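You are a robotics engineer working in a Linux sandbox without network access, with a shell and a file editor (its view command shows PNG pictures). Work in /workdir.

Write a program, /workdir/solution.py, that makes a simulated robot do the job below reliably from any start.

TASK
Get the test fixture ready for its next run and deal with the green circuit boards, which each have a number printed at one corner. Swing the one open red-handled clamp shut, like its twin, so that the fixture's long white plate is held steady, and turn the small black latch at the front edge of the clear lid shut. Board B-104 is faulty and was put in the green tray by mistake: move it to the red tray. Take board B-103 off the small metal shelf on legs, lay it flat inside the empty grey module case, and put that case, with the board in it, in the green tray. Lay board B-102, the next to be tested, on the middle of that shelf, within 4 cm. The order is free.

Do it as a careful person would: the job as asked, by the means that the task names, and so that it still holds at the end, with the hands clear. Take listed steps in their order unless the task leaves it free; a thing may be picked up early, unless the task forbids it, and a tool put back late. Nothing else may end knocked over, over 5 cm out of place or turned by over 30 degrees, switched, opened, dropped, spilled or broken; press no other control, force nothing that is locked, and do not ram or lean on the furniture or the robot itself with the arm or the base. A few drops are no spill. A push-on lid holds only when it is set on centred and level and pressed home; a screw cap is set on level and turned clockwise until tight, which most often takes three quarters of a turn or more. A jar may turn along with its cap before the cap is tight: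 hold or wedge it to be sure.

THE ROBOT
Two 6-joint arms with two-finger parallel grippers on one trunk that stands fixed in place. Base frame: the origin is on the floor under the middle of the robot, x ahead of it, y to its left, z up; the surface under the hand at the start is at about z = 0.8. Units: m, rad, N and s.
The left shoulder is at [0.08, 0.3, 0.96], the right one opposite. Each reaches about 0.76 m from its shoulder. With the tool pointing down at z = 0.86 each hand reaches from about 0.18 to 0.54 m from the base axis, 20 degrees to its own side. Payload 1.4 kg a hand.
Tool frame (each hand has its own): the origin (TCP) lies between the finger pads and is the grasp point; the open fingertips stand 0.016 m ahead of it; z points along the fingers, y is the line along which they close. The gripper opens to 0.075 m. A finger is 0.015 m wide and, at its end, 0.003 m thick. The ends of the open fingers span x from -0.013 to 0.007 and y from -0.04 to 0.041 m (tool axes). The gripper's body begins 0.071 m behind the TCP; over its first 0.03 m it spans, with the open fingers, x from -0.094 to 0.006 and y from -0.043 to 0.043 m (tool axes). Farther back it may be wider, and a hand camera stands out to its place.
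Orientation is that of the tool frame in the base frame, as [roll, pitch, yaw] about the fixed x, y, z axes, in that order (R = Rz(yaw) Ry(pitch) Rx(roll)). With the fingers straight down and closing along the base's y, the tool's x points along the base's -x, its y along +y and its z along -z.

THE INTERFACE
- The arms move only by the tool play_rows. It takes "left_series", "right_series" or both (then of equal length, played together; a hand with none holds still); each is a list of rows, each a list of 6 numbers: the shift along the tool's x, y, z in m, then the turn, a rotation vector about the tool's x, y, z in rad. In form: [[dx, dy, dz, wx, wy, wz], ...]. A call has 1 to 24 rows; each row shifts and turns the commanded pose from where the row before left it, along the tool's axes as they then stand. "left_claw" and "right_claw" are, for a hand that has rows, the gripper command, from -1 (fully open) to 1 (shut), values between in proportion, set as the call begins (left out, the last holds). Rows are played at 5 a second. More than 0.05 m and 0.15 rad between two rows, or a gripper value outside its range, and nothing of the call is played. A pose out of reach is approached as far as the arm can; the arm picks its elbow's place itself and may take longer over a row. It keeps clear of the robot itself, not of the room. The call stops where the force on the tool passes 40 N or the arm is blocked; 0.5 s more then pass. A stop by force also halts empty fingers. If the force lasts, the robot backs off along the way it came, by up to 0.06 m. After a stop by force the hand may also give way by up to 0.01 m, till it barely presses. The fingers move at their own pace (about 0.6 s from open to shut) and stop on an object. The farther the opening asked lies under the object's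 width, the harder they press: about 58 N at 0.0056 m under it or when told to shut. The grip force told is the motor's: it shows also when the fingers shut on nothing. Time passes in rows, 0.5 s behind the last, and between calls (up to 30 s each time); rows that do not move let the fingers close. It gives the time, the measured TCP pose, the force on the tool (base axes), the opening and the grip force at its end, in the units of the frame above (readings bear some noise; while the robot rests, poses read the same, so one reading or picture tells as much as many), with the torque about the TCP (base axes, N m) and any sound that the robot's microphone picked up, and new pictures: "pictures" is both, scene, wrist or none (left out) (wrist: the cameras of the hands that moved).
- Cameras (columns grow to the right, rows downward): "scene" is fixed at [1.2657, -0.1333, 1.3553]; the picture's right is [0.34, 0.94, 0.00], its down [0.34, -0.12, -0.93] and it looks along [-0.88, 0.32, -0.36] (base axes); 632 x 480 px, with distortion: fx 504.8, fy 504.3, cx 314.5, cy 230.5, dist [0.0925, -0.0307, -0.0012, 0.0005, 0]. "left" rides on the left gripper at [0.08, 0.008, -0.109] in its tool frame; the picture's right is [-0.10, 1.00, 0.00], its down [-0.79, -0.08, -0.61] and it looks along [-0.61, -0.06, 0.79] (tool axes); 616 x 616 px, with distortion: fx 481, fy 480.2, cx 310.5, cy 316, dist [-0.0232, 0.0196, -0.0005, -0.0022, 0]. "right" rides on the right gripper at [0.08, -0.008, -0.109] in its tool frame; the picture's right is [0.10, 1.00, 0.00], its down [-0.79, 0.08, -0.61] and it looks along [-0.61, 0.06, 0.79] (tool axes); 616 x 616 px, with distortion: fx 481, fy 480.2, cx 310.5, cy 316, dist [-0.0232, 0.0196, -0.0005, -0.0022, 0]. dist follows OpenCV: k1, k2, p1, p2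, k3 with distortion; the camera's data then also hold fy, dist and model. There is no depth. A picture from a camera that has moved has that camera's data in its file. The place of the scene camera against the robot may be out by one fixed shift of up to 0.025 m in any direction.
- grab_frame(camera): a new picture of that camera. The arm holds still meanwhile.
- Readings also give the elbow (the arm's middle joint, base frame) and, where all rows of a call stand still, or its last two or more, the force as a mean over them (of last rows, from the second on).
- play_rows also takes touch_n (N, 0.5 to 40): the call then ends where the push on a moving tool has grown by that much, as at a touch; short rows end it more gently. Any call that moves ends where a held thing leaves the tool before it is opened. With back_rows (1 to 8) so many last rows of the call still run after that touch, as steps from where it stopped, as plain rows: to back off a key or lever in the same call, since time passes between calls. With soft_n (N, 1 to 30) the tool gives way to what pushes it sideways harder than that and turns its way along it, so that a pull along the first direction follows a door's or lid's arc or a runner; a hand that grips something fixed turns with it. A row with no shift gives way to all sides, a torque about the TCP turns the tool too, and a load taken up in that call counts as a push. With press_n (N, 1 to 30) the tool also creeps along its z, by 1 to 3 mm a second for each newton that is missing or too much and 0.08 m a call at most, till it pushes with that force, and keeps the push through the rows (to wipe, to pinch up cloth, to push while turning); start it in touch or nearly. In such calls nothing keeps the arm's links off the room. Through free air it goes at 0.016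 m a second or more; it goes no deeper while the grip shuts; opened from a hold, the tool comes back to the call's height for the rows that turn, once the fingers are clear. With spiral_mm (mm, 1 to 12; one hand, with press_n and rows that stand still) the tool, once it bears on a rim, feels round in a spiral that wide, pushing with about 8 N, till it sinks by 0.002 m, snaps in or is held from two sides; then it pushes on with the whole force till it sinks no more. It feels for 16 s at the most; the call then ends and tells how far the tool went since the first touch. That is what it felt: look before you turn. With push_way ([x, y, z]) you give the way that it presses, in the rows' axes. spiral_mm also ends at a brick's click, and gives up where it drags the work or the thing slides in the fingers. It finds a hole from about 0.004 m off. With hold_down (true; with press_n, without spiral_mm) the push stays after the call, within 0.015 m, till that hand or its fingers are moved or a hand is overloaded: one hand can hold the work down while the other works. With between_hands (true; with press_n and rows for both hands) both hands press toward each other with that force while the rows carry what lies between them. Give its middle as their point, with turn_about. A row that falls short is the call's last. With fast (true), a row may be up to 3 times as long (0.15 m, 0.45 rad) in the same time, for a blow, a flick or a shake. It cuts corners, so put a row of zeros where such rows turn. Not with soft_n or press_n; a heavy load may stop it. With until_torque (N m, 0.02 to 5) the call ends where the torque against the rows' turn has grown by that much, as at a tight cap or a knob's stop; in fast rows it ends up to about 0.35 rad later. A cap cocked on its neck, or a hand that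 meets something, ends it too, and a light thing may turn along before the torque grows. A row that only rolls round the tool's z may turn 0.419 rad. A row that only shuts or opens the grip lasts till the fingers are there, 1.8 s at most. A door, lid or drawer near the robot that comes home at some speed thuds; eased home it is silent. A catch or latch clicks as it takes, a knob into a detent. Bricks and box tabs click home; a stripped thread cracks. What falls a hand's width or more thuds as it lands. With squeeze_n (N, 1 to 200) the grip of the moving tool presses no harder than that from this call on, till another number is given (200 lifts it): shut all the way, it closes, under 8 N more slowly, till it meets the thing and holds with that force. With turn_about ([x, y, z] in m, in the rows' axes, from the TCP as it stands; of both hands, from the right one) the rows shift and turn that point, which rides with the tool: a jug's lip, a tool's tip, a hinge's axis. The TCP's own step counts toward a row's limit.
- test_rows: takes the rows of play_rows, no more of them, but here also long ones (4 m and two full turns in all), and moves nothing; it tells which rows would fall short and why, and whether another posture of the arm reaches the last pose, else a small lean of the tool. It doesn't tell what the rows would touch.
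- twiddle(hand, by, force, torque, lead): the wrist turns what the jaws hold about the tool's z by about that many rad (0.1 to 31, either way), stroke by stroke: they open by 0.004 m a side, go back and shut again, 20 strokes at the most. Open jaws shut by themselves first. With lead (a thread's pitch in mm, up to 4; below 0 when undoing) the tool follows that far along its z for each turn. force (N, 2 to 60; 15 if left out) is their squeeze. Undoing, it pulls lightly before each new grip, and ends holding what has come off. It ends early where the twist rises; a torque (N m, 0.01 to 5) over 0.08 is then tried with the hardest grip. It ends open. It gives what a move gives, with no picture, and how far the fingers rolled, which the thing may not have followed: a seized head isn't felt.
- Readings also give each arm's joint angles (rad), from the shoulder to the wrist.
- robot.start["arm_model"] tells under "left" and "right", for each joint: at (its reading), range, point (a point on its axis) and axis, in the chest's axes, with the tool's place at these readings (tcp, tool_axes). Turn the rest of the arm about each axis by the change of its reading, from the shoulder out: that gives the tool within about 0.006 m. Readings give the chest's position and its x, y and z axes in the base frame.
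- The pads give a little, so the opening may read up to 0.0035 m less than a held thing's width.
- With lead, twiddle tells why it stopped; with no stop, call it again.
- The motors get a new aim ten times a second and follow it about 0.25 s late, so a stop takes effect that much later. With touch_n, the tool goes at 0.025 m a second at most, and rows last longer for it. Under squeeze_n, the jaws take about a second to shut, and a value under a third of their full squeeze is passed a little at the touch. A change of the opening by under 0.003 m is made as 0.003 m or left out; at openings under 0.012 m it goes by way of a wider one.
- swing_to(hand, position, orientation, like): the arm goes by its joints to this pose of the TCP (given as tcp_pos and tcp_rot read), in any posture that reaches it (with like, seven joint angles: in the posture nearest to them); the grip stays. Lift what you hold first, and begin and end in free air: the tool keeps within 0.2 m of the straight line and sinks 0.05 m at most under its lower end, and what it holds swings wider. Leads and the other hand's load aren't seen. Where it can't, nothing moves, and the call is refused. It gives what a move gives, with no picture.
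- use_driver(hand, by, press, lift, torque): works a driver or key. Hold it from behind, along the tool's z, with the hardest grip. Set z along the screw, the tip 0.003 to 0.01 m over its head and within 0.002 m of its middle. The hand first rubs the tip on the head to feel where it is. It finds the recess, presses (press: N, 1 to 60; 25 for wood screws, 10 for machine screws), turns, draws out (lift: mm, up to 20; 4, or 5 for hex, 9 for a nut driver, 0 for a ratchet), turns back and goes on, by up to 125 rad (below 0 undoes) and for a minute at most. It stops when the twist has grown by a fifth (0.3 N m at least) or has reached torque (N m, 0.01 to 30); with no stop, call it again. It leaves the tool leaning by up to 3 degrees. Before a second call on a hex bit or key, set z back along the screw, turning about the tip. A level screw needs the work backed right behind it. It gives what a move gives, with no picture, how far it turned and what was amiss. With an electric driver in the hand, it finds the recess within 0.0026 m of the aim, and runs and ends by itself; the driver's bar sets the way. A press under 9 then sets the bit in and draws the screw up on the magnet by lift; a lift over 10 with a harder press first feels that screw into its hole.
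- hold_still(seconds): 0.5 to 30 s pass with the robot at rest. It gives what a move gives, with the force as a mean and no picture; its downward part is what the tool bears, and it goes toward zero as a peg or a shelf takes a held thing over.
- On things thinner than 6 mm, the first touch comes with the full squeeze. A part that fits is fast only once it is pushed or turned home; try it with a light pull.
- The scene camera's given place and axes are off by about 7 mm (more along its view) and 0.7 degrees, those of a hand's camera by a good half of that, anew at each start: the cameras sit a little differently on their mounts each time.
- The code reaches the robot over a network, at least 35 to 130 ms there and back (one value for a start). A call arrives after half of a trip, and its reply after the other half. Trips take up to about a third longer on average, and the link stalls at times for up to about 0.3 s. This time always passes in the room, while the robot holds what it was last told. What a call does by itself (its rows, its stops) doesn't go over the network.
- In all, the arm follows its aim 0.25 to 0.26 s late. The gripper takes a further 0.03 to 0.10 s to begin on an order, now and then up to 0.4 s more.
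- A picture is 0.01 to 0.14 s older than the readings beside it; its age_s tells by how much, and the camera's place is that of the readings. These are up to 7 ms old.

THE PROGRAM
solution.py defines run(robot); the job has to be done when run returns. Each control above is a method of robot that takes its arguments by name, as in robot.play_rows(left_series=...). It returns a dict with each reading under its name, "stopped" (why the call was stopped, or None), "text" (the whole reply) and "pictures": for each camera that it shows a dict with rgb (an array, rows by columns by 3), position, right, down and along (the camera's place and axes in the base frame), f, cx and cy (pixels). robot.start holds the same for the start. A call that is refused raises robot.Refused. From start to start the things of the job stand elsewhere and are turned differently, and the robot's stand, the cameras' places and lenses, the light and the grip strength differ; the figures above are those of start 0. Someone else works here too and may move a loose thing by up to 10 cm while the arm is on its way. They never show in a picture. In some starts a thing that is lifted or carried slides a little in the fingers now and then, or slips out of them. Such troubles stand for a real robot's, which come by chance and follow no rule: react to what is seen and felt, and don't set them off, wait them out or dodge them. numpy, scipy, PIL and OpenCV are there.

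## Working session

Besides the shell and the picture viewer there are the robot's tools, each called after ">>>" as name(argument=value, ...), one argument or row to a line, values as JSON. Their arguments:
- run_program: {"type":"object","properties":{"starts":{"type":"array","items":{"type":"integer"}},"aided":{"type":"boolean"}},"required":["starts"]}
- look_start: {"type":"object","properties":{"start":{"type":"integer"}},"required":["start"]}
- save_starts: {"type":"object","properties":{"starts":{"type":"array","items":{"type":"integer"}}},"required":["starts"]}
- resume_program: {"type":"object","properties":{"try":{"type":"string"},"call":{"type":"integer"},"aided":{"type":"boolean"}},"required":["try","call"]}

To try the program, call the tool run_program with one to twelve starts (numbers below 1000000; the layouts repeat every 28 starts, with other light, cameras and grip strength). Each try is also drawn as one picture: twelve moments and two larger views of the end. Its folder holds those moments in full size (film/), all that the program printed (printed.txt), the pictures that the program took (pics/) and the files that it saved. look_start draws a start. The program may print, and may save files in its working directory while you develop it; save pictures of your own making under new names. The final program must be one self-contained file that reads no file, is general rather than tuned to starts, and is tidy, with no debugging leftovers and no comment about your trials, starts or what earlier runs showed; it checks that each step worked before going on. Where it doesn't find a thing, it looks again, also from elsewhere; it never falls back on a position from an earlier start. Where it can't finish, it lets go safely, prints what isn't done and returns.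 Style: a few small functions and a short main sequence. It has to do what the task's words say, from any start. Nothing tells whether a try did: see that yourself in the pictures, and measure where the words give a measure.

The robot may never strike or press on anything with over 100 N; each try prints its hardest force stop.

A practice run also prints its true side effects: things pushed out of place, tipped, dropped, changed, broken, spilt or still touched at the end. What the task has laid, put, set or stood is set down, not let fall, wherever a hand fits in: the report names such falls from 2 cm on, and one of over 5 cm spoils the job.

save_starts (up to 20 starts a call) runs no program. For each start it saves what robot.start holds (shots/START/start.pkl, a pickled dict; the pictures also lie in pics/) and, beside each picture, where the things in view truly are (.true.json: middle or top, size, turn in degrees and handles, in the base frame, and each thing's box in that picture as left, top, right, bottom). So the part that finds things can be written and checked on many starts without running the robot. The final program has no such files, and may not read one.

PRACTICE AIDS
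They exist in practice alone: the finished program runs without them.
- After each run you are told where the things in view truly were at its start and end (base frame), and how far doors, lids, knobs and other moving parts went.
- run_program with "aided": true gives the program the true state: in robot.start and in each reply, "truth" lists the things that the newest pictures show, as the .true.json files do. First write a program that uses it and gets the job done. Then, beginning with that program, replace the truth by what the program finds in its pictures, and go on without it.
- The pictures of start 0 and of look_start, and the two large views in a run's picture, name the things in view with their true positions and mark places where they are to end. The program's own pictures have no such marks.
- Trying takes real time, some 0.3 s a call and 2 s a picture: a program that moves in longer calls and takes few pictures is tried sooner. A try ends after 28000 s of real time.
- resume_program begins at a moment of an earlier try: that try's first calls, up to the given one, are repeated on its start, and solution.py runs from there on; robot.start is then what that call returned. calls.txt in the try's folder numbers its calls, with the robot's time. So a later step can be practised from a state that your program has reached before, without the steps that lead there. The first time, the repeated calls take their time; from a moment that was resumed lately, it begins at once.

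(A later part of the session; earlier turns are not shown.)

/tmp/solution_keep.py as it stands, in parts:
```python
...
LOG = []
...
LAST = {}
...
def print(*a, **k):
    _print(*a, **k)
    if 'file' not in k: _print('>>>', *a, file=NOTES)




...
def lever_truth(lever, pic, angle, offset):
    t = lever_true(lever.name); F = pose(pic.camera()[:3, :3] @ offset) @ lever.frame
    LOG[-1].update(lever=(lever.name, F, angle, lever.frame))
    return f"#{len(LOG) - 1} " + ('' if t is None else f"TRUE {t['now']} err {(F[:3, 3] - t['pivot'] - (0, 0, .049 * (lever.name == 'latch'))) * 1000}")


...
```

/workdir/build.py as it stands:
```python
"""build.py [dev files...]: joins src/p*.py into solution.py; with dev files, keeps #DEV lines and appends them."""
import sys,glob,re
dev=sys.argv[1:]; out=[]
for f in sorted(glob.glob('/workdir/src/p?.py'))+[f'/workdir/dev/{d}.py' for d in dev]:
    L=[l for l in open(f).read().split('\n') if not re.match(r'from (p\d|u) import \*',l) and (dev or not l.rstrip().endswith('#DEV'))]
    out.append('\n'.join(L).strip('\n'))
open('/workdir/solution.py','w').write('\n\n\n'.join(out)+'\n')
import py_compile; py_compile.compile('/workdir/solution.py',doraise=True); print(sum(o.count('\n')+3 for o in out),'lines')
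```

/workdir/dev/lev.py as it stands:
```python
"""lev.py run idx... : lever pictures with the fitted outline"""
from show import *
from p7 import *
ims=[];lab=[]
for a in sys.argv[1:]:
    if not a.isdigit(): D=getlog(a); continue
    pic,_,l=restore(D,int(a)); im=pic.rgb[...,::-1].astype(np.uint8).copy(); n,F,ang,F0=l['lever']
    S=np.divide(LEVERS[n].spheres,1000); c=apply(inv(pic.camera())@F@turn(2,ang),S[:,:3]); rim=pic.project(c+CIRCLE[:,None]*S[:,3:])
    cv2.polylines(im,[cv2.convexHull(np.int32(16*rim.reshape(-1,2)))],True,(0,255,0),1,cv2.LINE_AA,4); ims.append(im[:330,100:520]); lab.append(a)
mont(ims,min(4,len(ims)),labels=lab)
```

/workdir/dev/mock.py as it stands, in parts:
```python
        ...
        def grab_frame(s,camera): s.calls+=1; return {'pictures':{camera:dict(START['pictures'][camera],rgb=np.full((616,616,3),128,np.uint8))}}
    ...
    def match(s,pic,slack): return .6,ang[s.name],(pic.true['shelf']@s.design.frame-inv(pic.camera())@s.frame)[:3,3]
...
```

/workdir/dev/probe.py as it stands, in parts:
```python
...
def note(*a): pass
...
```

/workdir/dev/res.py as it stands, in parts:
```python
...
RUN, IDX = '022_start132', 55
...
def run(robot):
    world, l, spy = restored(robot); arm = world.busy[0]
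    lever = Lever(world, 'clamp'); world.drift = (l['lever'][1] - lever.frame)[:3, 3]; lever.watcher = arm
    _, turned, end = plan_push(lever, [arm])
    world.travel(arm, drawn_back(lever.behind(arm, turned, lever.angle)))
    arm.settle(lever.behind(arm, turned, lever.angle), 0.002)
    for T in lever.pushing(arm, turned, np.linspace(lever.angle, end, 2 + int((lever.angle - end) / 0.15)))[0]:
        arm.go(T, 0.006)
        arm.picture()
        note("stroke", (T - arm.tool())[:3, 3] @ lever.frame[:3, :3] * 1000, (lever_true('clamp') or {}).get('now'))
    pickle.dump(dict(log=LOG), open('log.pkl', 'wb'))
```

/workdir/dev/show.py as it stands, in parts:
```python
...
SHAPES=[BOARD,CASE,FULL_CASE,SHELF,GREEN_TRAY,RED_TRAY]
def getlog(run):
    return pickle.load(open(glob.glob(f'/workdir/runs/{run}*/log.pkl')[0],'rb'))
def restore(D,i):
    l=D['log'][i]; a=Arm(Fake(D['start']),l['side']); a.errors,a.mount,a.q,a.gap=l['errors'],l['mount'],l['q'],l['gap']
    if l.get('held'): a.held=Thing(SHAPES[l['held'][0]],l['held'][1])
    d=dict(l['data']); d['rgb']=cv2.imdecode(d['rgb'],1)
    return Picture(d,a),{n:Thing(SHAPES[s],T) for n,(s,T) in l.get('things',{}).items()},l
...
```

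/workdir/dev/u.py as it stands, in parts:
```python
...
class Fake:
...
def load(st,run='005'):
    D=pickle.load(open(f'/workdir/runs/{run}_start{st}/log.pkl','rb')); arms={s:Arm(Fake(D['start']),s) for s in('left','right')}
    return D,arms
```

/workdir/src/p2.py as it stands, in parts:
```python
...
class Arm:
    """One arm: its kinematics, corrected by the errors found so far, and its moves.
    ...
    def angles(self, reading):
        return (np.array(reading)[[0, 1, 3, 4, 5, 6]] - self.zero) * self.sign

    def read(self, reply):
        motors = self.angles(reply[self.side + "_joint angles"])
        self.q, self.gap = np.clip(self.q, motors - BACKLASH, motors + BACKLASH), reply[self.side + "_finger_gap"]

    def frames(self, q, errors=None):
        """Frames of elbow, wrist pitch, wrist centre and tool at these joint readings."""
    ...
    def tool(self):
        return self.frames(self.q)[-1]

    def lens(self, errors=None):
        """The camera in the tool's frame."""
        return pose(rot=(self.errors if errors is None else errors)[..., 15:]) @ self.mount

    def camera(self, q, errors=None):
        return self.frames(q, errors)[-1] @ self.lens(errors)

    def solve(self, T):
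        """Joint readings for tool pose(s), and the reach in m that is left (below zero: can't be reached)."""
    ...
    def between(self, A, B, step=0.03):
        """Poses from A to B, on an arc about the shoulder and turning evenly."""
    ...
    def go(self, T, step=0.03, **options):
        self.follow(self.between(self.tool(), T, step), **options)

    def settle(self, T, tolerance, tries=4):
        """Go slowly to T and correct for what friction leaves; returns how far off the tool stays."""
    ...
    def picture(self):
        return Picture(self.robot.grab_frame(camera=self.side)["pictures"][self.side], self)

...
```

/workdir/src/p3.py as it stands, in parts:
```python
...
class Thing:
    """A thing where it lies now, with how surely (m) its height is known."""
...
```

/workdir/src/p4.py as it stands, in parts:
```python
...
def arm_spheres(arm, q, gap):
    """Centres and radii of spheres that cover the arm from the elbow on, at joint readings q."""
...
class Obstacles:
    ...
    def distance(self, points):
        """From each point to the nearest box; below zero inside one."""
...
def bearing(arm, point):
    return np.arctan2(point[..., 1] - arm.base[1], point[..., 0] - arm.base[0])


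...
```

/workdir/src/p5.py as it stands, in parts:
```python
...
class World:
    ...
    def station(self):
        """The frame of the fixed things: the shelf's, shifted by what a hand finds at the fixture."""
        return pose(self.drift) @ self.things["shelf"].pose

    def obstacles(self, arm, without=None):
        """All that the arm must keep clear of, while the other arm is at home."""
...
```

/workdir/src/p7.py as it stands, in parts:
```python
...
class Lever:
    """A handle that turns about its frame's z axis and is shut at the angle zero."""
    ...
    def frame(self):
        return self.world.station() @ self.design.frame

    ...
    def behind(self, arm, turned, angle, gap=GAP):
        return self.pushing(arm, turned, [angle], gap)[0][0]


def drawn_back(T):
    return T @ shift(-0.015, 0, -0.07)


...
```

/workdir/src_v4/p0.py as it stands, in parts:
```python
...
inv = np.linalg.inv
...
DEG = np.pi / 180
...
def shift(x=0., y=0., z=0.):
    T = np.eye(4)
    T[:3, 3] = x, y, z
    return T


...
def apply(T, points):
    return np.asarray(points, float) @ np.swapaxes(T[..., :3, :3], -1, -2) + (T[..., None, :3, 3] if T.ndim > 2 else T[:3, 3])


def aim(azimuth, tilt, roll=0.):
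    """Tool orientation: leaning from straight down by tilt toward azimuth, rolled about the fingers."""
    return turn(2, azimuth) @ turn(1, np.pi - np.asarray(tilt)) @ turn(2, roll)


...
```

View /workdir/runs/023_start132/film.png

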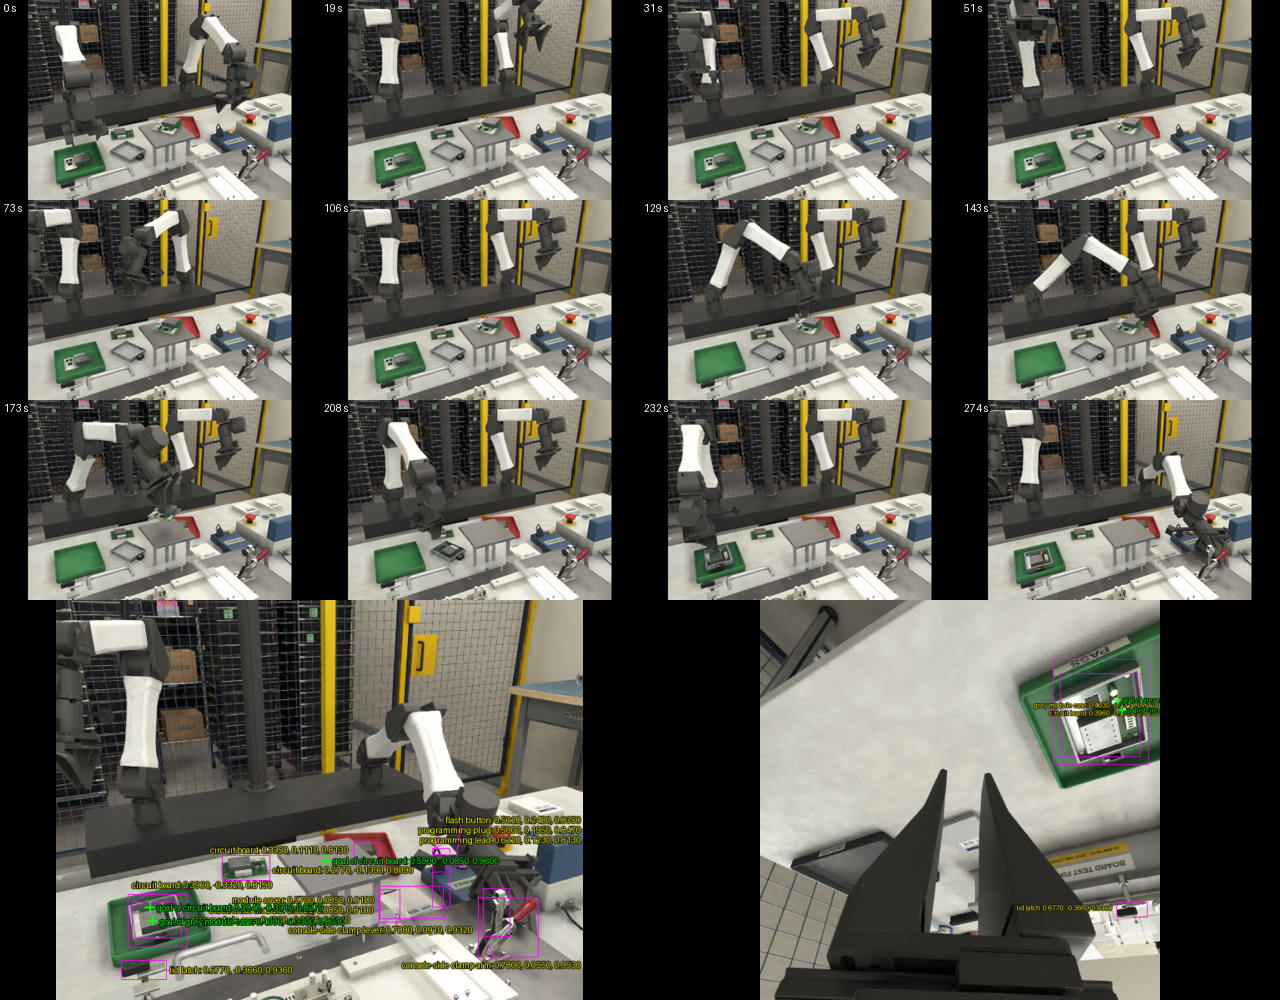

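```bash
cd /workdir; ls runs/023_start132/film | tail -3; cat > dev/t62.py <<'E'
from show import *
from p7 import *
np.set_printoptions(precision=3,suppress=True,linewidth=200)
D=getlog('022_start132'); L=D['log']
class W(World):
    def __init__(s,arms,things): s.arms,s.things,s.drift=arms,things,np.zeros(3)
pic,_,l=restore(D,55); arm=pic.arm; prev=[k for k in L[:55] if 'things' in k][-1]['things']
w=W([arm,Arm(Fake(D['start']),'right')],{n:Thing(SHAPES[s],T) for n,(s,T) in prev.items()})
lever=Lever(w,'clamp'); w.drift=(l['lever'][1]-lever.frame)[:3,3]; print(w.drift,w.station()[:3,3],lever.frame[:3,3])
q=arm.angles([0.232, 1.208, 0.0, 0.977, -0.264, 1.754, 1.878]); print(arm.frames(q)[-1])
c,r=arm_spheres(arm,q,0); d=w.obstacles(arm).distance(c)-r
for i in d.argsort()[:8]: print(i,d[i],r[i],c[i],apply(inv(arm.frames(q)[-1]),c[i]), c[i]-w.station()[:3,3])
turned=aim(bearing(arm,lever.frame[:3,3])+18*DEG,78*DEG,-105*DEG); T=lever.behind(arm,turned,1.01); print(T)
for P in arm.between(drawn_back(T),T,.006): print(arm.solve(P)[0],P[:3,3])
im=cv2.imread(sorted(glob.glob('/workdir/runs/023_start132/film/*'))[-1]); print(im.shape)
E
./py dev/t62.py; ls runs/023_start132/film
```

```text
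09_208s.png
10_232s.png
11_274s.png
[ 0.009 -0.018 -0.008] [ 0.596 -0.095  0.953] [0.785 0.037 0.892]
[[ 0.015 -0.264  0.964  0.761]
 [-0.968 -0.247 -0.053  0.115]
 [ 0.252 -0.932 -0.259  0.909]
 [ 0.     0.     0.     1.   ]]
12 -0.004112705588340759 0.0 [0.777 0.11  0.909] [ 0.006 -0.003  0.016] [ 0.181  0.204 -0.044]
14 -0.004052639007568359 0.0 [0.777 0.115 0.907] [-0.    -0.003  0.016] [ 0.181  0.21  -0.045]
11 -0.0033159255981445312 0.0 [0.776 0.109 0.906] [0.006 0.    0.016] [ 0.18   0.204 -0.047]
71 -0.0033159255981445312 0.0 [0.776 0.109 0.906] [0.006 0.    0.016] [ 0.18   0.204 -0.047]
73 -0.0032558590173721313 0.0 [0.776 0.115 0.905] [-0.     0.     0.016] [ 0.18   0.209 -0.048]
13 -0.0032558590173721313 0.0 [0.776 0.115 0.905] [-0.     0.     0.016] [ 0.18   0.209 -0.048]
72 -0.0025191307067871094 0.0 [0.775 0.108 0.903] [0.006 0.003 0.016] [ 0.18   0.203 -0.049]
74 -0.0024590790271759033 0.0 [0.775 0.114 0.902] [-0.     0.003  0.016] [ 0.179  0.209 -0.051]
[[ 0.022 -0.209  0.978  0.784]
 [-0.967 -0.252 -0.033  0.114]
 [ 0.253 -0.945 -0.208  0.916]
 [ 0.     0.     0.     1.   ]]
[-0.23   1.006  1.372 -0.51  -0.205 -1.871] [0.721 0.13  0.926]
[-0.23   1.029  1.328 -0.489 -0.205 -1.871] [0.726 0.128 0.925]
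[-0.23   1.053  1.282 -0.468 -0.205 -1.871] [0.732 0.127 0.924]
[-0.231  1.078  1.235 -0.445 -0.205 -1.871] [0.738 0.126 0.923]
[-0.231  1.105  1.185 -0.422 -0.206 -1.871] [0.743 0.124 0.922]
[-0.231  1.132  1.133 -0.397 -0.206 -1.871] [0.749 0.123 0.921]
[-0.231  1.161  1.077 -0.37  -0.206 -1.871] [0.755 0.121 0.92 ]
[-0.231  1.192  1.018 -0.341 -0.206 -1.871] [0.761 0.12  0.919]
[-0.231  1.225  0.954 -0.31  -0.206 -1.871] [0.766 0.119 0.919]
[-0.231  1.261  0.883 -0.276 -0.206 -1.871] [0.772 0.117 0.918]
[-0.231  1.301  0.804 -0.237 -0.206 -1.871] [0.778 0.116 0.917]
[-0.231  1.347  0.712 -0.191 -0.206 -1.871] [0.784 0.114 0.916]
(400, 640, 3)
00_0s.png
01_19s.png
02_31s.png
03_51s.png
04_73s.png
05_106s.png
06_129s.png
07_143s.png
08_173s.png
09_208s.png
10_232s.png
11_274s.png
```

```bash
cd /workdir; python3 - <<'E'
s=open('dev/res.py').read()
a=s.index("    arm.settle(lever.behind(arm, turned, lever.angle), 0.002)")
s=s[:a]+'''    T = lever.behind(arm, turned, lever.angle)
    for back in (0.04, 0.025, 0.018, 0.012, 0.006, 0):
        try: arm.go(T @ shift(z=-back), 0.006)
        except Trouble: break
        finally:
            note("step", back, (arm.tool() - T @ shift(z=-back))[:3, 3] * 1000, LAST['reply']['left_wrist_force'])
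            pic = arm.picture(); score, angle, offset = lever.match(pic, 0.005); note("lever", score, pic.camera()[:3, :3] @ offset * 1000, lever_truth(lever, pic, angle, offset))
    spy.grab_frame(camera='scene')
    pickle.dump(dict(log=LOG, start=pickle.load(open(f'/workdir/runs/{RUN}/log.pkl', 'rb'))['start']), open('log.pkl', 'wb'))
'''
open('dev/res.py','w').write(s)
E
python3 build.py log res
```

```text
1436 lines
```

>>> resume_program(
  try="022_start132",
  call=154,
  aided=true,
)

```text
start 132: the program ran to its end; ended at 278 s after 9 calls; force stops 1, the hardest at 40 N; side effects: none; picture: runs/024_start132/film.png
truly, at the start (base frame, m): console-side clamp lever middle [0.78, 0.091, 0.932], turned to 58.0 degrees (shut 0.0, open 58.0); lid latch middle [0.677, -0.366, 0.936], turned to 90.0 degrees (shut 0.0, open 90.0); circuit board middle [0.4, -0.33, 0.813], turned 90.0 degrees; circuit board middle [0.566, -0.064, 0.97], turned 128.0 degrees; grey module case middle [0.425, -0.153, 0.807], turned -62.0 degrees; green tray top [0.4, -0.33, 0.803], turned 90.0 degrees; circuit board middle [0.277, -0.139, 0.809], turned -101.0 degrees; pick-off shelf top [0.59, -0.074, 0.961], turned 90.0 degrees; pass tray middle [0.4, -0.33, 0.811], turned 90.0 degrees; emergency stop button middle [0.51, 0.335, 0.886], slid to 0.0 (shut 0.0, open 0.008); flash button middle [0.502, 0.248, 0.835], slid to -0.0 (shut 0.0, open 0.004); programming plug middle [0.5, 0.195, 0.847], turned 90.0 degrees; reset button middle [0.505, 0.425, 0.867], slid to -0.0 (shut 0.0, open 0.004); start button middle [0.505, 0.465, 0.867], slid to -0.0 (shut 0.0, open 0.004); reject tray middle [0.34, 0.106, 0.811], turned -112.0 degrees; module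 cover middle [0.32, 0.5, 0.818], turned 90.0 degrees
truly, at the end (base frame, m): console-side clamp lever middle [0.78, 0.091, 0.932], turned to 58.0 degrees (shut 0.0, open 58.0); lid latch middle [0.677, -0.366, 0.936], turned to 90.0 degrees (shut 0.0, open 90.0); circuit board middle [0.335, 0.111, 0.813], turned 157.0 degrees; circuit board middle [0.396, -0.332, 0.815], turned 0.0 degrees; grey module case middle [0.403, -0.331, 0.811], turned -90.0 degrees; green tray top [0.4, -0.33, 0.803], turned 90.0 degrees; circuit board middle [0.277, -0.139, 0.809], turned -101.0 degrees; pick-off shelf top [0.59, -0.074, 0.961], turned 90.0 degrees; console-side clamp arm middle [0.78, 0.055, 0.953], turned to 88.0 degrees (shut 0.0, open 90.0); air regulator knob middle [0.84, 0.236, 0.928], turned to 225.0 degrees (shut 0.0, open 270.0); programming lead middle [0.622, 0.123, 0.813]; air valve lever middle [0.82, 0.284, 0.933], turned to 0.0 degrees (shut 0.0, open 90.0); module cover middle [0.57, 0.085, 0.818], turned 93.0 degrees; electronics module middle [0.562, 0.085, 0.81], turned 93.0 degrees; programming plug middle [0.5, 0.195, 0.847], turned 90.0 degrees; pass tray middle [0.4, -0.33, 0.811], turned 90.0 degrees
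truly, parts that move: console-side clamp lever turns from 0 (shut) to 58 (open) degrees: 58 at the start, 58 to 58 on the way, 58 at the end; lid latch turns from 0 (shut) to 90 (open) degrees: 90 at the start, 90 to 90 on the way, 90 at the end; emergency stop button slides from 0 (shut) to 8 (open) mm: 0 at the start, 0 to 0 on the way, 0 at the end; flash button slides from 0 (shut) to 4 (open) mm: -0 at the start, -0 to -0 on the way, -0 at the end; reset button slides from 0 (shut) to 4 (open) mm: -0 at the start, -0 to -0 on the way, -0 at the end; start button slides from 0 (shut) to 4 (open) mm: -0 at the start, -0 to -0 on the way, -0 at the end; console-side clamp arm turns from 0 (shut) to 90 (open) degrees: 88 at the start, 88 to 88 on the way, 88 at the end; air regulator knob turns from 0 (shut) to 270 (open) degrees: 225 at the start, 225 to 225 on the way, 225 at the end
```

```bash
cd /workdir; cat runs/024_start132/notes.txt | sed 's/  */ /g; s/\[ /[/g' | grep -E "^\[" | cut -c1-130; ./py dev/lev.py 024_start132 0 1 2 3 4 5; ls runs/024_start132/pics
```

```text
[1] push option left 2.59 [18. 78. -105.] [13.4 6.9 2.4] [3.1 19.7 22.3] [5.6 3. 11.6]
[2] aim [-0.236 0.968 1.42 -0.533 -0.211 -1.876] miss [-1.535 -16.051 5.466 -10.864 -10.457 0.029] ["left joints allow a turn abou
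[3] aim [-0.251 1.129 1.153 -0.4 -0.23 -1.874] miss [-1.501 0.306 -0.997 -0.384 -6.1 3.639] ["left joints allow a turn about the t
[3] step 0.04 [-0.5 -2. -9.5] [-6.6, 1.7, 1.9]
[4] lever 0.486 [3.6 1.6 0.6] #0 TRUE 58.0 err [8.9 -7.3 -7.7]
[5] aim [-0.234 1.203 1.016 -0.337 -0.208 -1.868] miss [10.875 -0.939 -2.283 2.184 13.796 7.84 ] ["left joints allow a turn about 
[5] step 0.025 [-0.9 -2.5 -10.8] [-5.1, 1.3, 2.3]
[6] lever 0.441 [5.3 3.5 0.5] #1 TRUE 58.0 err [10.6 -5.4 -7.8]
[7] STOPPED time: 277.2
[7] aim [-0.227 1.242 0.943 -0.303 -0.2 -1.865] miss [18.293 25.691 -66.203 44.497 15.752 13.233] ["left joints allow a turn about
[7] step 0.018 [-7.1 -3.5 -11.8] [-6.1, 1.9, 1.1]
[8] lever 0.445 [5.3 1.2 0.2] #2 TRUE 58.0 err [10.6 -7.6 -8.1]
184_left.json
184_left.png
188_left.json
188_left.png
190_left.json
190_left.png
192_left.json
192_left.png
193_scene.json
193_scene.pngTraceback (most recent call last):
  File "/workdir/dev/lev.py", line 7, in <module>
    pic,_,l=restore(D,int(a)); im=pic.rgb[...,::-1].astype(np.uint8).copy(); n,F,ang,F0=l['lever']
            ~~~~~~~^^^^^^^^^^
  File "/workdir/dev/show.py", line 8, in restore
    l=D['log'][i]; a=Arm(Fake(D['start']),l['side']); a.errors,a.mount,a.q,a.gap=l['errors'],l['mount'],l['q'],l['gap']
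                     ~~~^^^^^^^^^^^^^^^^^^^^^^^^^^^^
  File "/workdir/src/p2.py", line 17, in __init__
    model, chest, real = robot.start["arm_model"][side], robot.start["chest position"], [0, 1, 3, 4, 5, 6]
                         ~~~~~~~~~~~~~~~~~~~~~~~~^^^^^^
KeyError: 'scene'
```

```bash
cd /workdir; ./py -c "
import cv2,numpy as np
a=cv2.imread('runs/024_start132/pics/192_left.png'); b=cv2.imread('runs/024_start132/pics/193_scene.png')
b=cv2.resize(b[240:480,380:632],None,fx=616/240,fy=616/240,interpolation=cv2.INTER_CUBIC)
cv2.imwrite('v/a.png',np.hstack([a,b]))"
```

```text
(no output)
```

View /workdir/v/a.png

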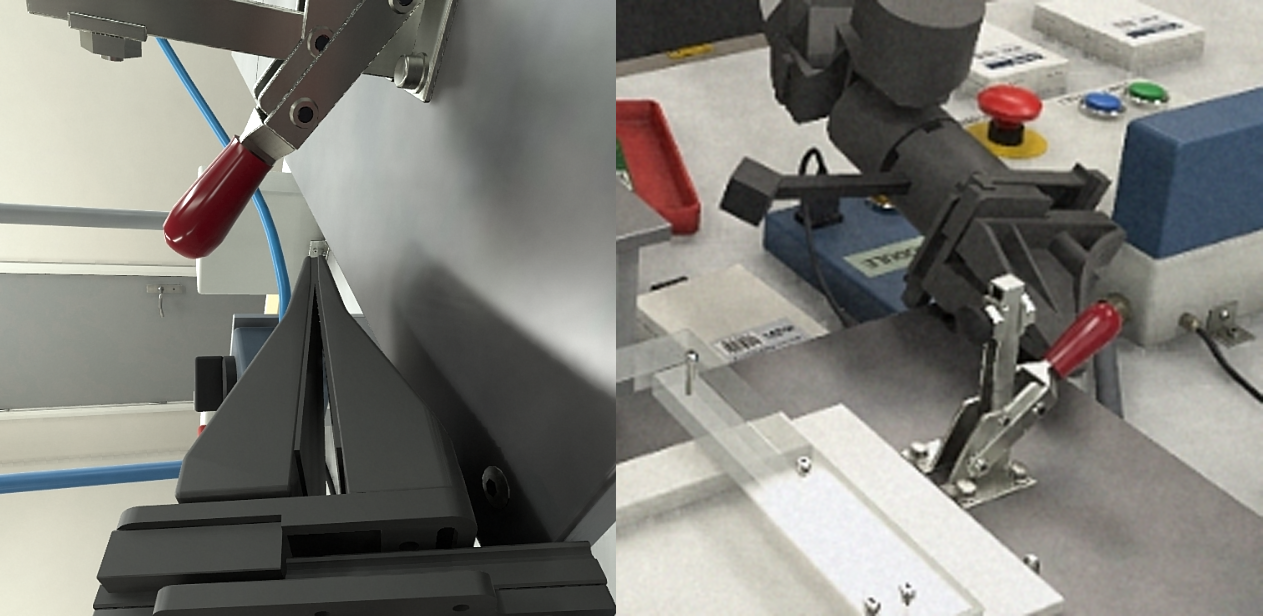

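```bash
cd /workdir; cat > dev/t63.py <<'E'
from show import *
from p7 import *
np.set_printoptions(precision=1,suppress=True,linewidth=200)
D=getlog('024_start132'); pic,_,l=restore(D,2); M=pic.arm.lens()
for uv in [(590,545),(610,590),(100,580),(105,533),(95,605),(475,540),(178,498),(120,512),(490,580),(160,592)]:
    n=cv2.undistortPoints(np.array([[uv]],float),pic.K,np.array(l['data']['dist']))[0,0]; d=M[:3,:3]@np.r_[n,1]
    print(uv,[ (M[:3,3]+d*(x-M[0,3])/d[0])*1000 for x in (0.006,-.002,-.012)])
q=pic.arm.q; T=pic.arm.tool(); print(T[:3,3]*1000, T[:3,:3].round(2).tolist(), l['lever'][1][:3,3]*1000)
for p in [(0,50,-80),(0,55,-85),(-20,50,-80),(-44,43,-75)]: print(p,(apply(T,np.divide(p,1000))-l['lever'][1][:3,3])*1000+(190,131,-61))
E
./py dev/t63.py
```

```text
(590, 545) [array([  6. ,  39.9, -72.8]), array([ -2. ,  43.6, -69.1]), array([-12. ,  48.3, -64.5])]
(610, 590) [array([  6. ,  39.8, -79. ]), array([ -2. ,  43.5, -76. ]), array([-12. ,  48.1, -72.1])]
(100, 580) [array([  6. , -33.6, -74.3]), array([ -2. , -37.9, -70.7]), array([-12. , -43.3, -66.3])]
(105, 533) [array([  6. , -35.4, -66.8]), array([ -2. , -39.9, -62.4]), array([-12. , -45.5, -56.9])]
(95, 605) [array([  6. , -33.1, -77.8]), array([ -2. , -37.3, -74.6]), array([-12. , -42.6, -70.7])]
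(475, 540) [array([  6. ,  23.7, -71.2]), array([ -2. ,  25.6, -67.3]), array([-12. ,  28. , -62.4])]
(178, 498) [array([  6. , -24.3, -61.1]), array([ -2. , -27.6, -56.1]), array([-12. , -31.7, -49.8])]
(120, 512) [array([  6. , -34. , -63.1]), array([ -2. , -38.3, -58.4]), array([-12. , -43.8, -52.4])]
(490, 580) [array([  6. ,  24.2, -77. ]), array([ -2. ,  26.2, -73.7]), array([-12. ,  28.7, -69.6])]
(160, 592) [array([  6. , -23.7, -76.4]), array([ -2. , -26.9, -73.1]), array([-12. , -30.9, -68.9])]
[758.9 111.6 907.6] [[0.02, -0.22, 0.98], [-0.97, -0.25, -0.04], [0.25, -0.94, -0.22]] [790.6  38.4 891.9]
(0, 50, -80) [ 69.3 194.5 -75.1]
(0, 55, -85) [ 63.3 193.4 -78.7]
(-20, 50, -80) [ 68.9 213.8 -80.2]
(-44, 43, -75) [ 74.8 238.6 -80.8]
```

```bash
cd /workdir; for s in 135 134; do grep -E "lever|stroke|lean|push option|settle" runs/022_start$s/notes.txt | sed 's/  */ /g; s/\[ /[/g' | cut -c1-110 | awk '/push option/{n++} n>=1' | awk '/lever latch/{f=1} f' | head -24; echo; done; grep -h "lever" runs/02[12]*/notes.txt | grep -E "TRUE -?[0-9]\.[0-9] " | awk '{printf "%s:%s/%s  ", $3,$5,$(NF>12?0:0)~/TRUE/?gensub(/.*TRUE ([^ ]*).*/,"\\1",1):""}'; for r in runs/02[12]*; do echo -n "${r: -3}: "; grep -E "stroke|lean|lever" $r/notes.txt | awk '/lever/{if(p)printf " | "; p=0; next} {p=1; printf "%s%s ", substr($2,1,1), $NF}' | sed 's/s0 //g' | cut -c1-150; echo; done
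```

```text
[205] lever latch 0.531 90 [2.4 3.5 -1.4] #66 TRUE 90.0 err [5. 6.5 0.7]
[205] push option right 1.78 [30. 48. -45.] [22.1 40.5 57.6] [5. 15. 29.] [5.8 3.7 1.7]
[208] lever latch 0.47 90 [0.3 -2. -0.7] #67 TRUE 90.0 err [5.4 4.5 -0. ]
[208] push option right 1.57 [30. 48. -45.] [21.9 40.2 57.4] [5. 15. 29.] [5.8 3.7 1.7]
[210] settle [-0.3 -1.3 1.1] [-0. -0.2 -0.1]
[211] stroke [2.6 -0.5 -1.3] 0
[212] stroke [1.3 -2.5 -3.4] 0
[213] stroke [1. -1.6 -3.1] 0
[214] stroke [2. -0.6 -2.8] 0
[215] stroke [1.6 -0.4 -3.4] 0
[216] stroke [2.1 -0.2 -4. ] 0
[217] stroke [1.4 0. -3.2] 0
[218] stroke [2.4 -0.5 -3.4] 0
[219] stroke [1.7 -1.2 -2.7] 0
[220] stroke [0.5 -2.5 -2.6] 0
[221] stroke [0.2 -3. -2.5] 0
[222] stroke [-7.8 -0.1 3.8] 0
[223] lean [-7.2 0.2 4.2] 0 [2.6 0.5 0.8] 1
[224] settle [-6.5 8.8 -5.4] [-2.1 -0.7 1.1]
[225] settle [5.6 -4.6 3.4] [1.4 -0.5 -0.9]
[226] settle [-0.3 -2.3 -4.2] [0.4 0.4 0. ]
[227] settle [-0.7 0.2 -2.1] [0.1 0.3 -0.1]
[229] lever latch 0.576 4 [1.3 -1. 0.1] #68 TRUE 3.1 err [6.7 3.6 0.1]
[241] settle [0.9 -0.8 0.6] [0.1 0.3 -0.1]

[218] lever latch 0.547 90 [1.8 2. -0.2] #71 TRUE 90.0 err [-8.9 -7.4 -0.3]
[218] push option right 1.02 [24. 54. -15.] [15.4 35.9 45.7] [5. 17.1 27.3] [3.2 0.9 0. ]
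[221] lever latch 0.472 90 [1. -0.6 1.6] #72 TRUE 90.0 err [-7.9 -8. 1.3]
[221] push option right 0.942 [24. 54. -15.] [14.2 34.7 44.5] [5. 17.1 27.3] [3.2 0.9 0. ]
[223] settle [0.6 2.3 1.3] [0.1 -0.2 -0.5]
[224] settle [-1.4 1.4 -2.1] [-0.2 0.3 0.2]
[225] settle [-1.6 0.2 -1. ] [-0.3 0.2 -0.4]
[226] stroke [-0.2 -2.4 -0.8] 0
[227] stroke [2.3 -0.7 -0.4] 0
[228] stroke [2.4 -2.1 -2.1] 0
[229] stroke [2.1 -1.4 -2.2] 0
[230] stroke [1.7 -1.3 -1.5] 0
[231] stroke [0.2 -1.2 -1.9] 0
[232] stroke [1.7 -1.3 -1.5] 0
[233] stroke [0.5 -0.3 -2.2] 0
[234] stroke [2.2 -1.5 -2.3] 0
[235] stroke [2.8 -1.9 -2.4] 0
[236] stroke [-1.4 1.7 -3.2] 0
[237] stroke [-3.7 3. -3.3] 1
[238] settle [-2.6 8.3 0.7] [-1.4 -1.1 -0.4]
[239] settle [-4.3 1.4 -3.6] [-1.2 0.4 0.2]
[240] settle [-2.6 -0.2 -3.3] [-0.5 0.7 0.3]
[241] settle [0.9 -1.1 -0.2] [0.1 -0. 0.1]
[243] lever latch 0.497 0 [1.5 0.4 -0.6] #73 TRUE -0.0 err [-6.4 -7.6 0.8]

clamp:0/-0.0  latch:0/-0.0  clamp:0/-0.0  latch:-2/-0.0  clamp:0/-0.0  latch:2/-0.0  clamp:0/-0.0  latch:-4/-0.0  latch:0/-0.0  clamp:0/-0.0  latch:-2/-0.0  clamp:-2/-0.0  latch:0/-0.0  clamp:-2/9.9  clamp:10/9.9  clamp:10/9.9  clamp:-2/8.9  clamp:8/8.9  clamp:6/8.9  clamp:2/1.8  clamp:2/1.8  clamp:2/1.8  clamp:-2/1.8  clamp:2/1.8  clamp:0/1.8  clamp:-4/1.8  clamp:0/1.8  clamp:0/1.8  clamp:2/1.8  clamp:2/1.8  clamp:0/1.8  clamp:10/1.8  latch:0/-0.0  clamp:0/-0.0  latch:0/-0.0  clamp:0/-0.0  latch:4/3.1  clamp:0/-0.0  latch:0/-0.0  clamp:0/-0.0  latch:0/-0.0  118: l0 l1  | l1  | 

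121: l0 l0 l1  | s1 s1  | 

127: l0 l0 l1  | s1  | 

128: l0 l0 l0 l1  | s1  | 

132:  | l1  | 

133: l0 l0 l1  | s1  | 

115:  | l0 l0 l0 l0 l0 l1  | l1  | 

132: l0 l0 l0 l0 l0 l0 l0 l0 l0  | l0 l0 l0 l0 l0 l0 l0 l0 l0  | l0 l0 l0 l0 l0 l0 l0 l0 l0  | l0 l0 l0 l0 l0 l0 l0 l0 l0  | l0 l0 l0 l0 l0 l0 l0 l0 l0  | 

134: l0 l0 l1  | s1  | 

135: l0 l1  | l1  | 

136: l0 l1  | s1  | 

139: l0 l0 l1  | s1  | 
```

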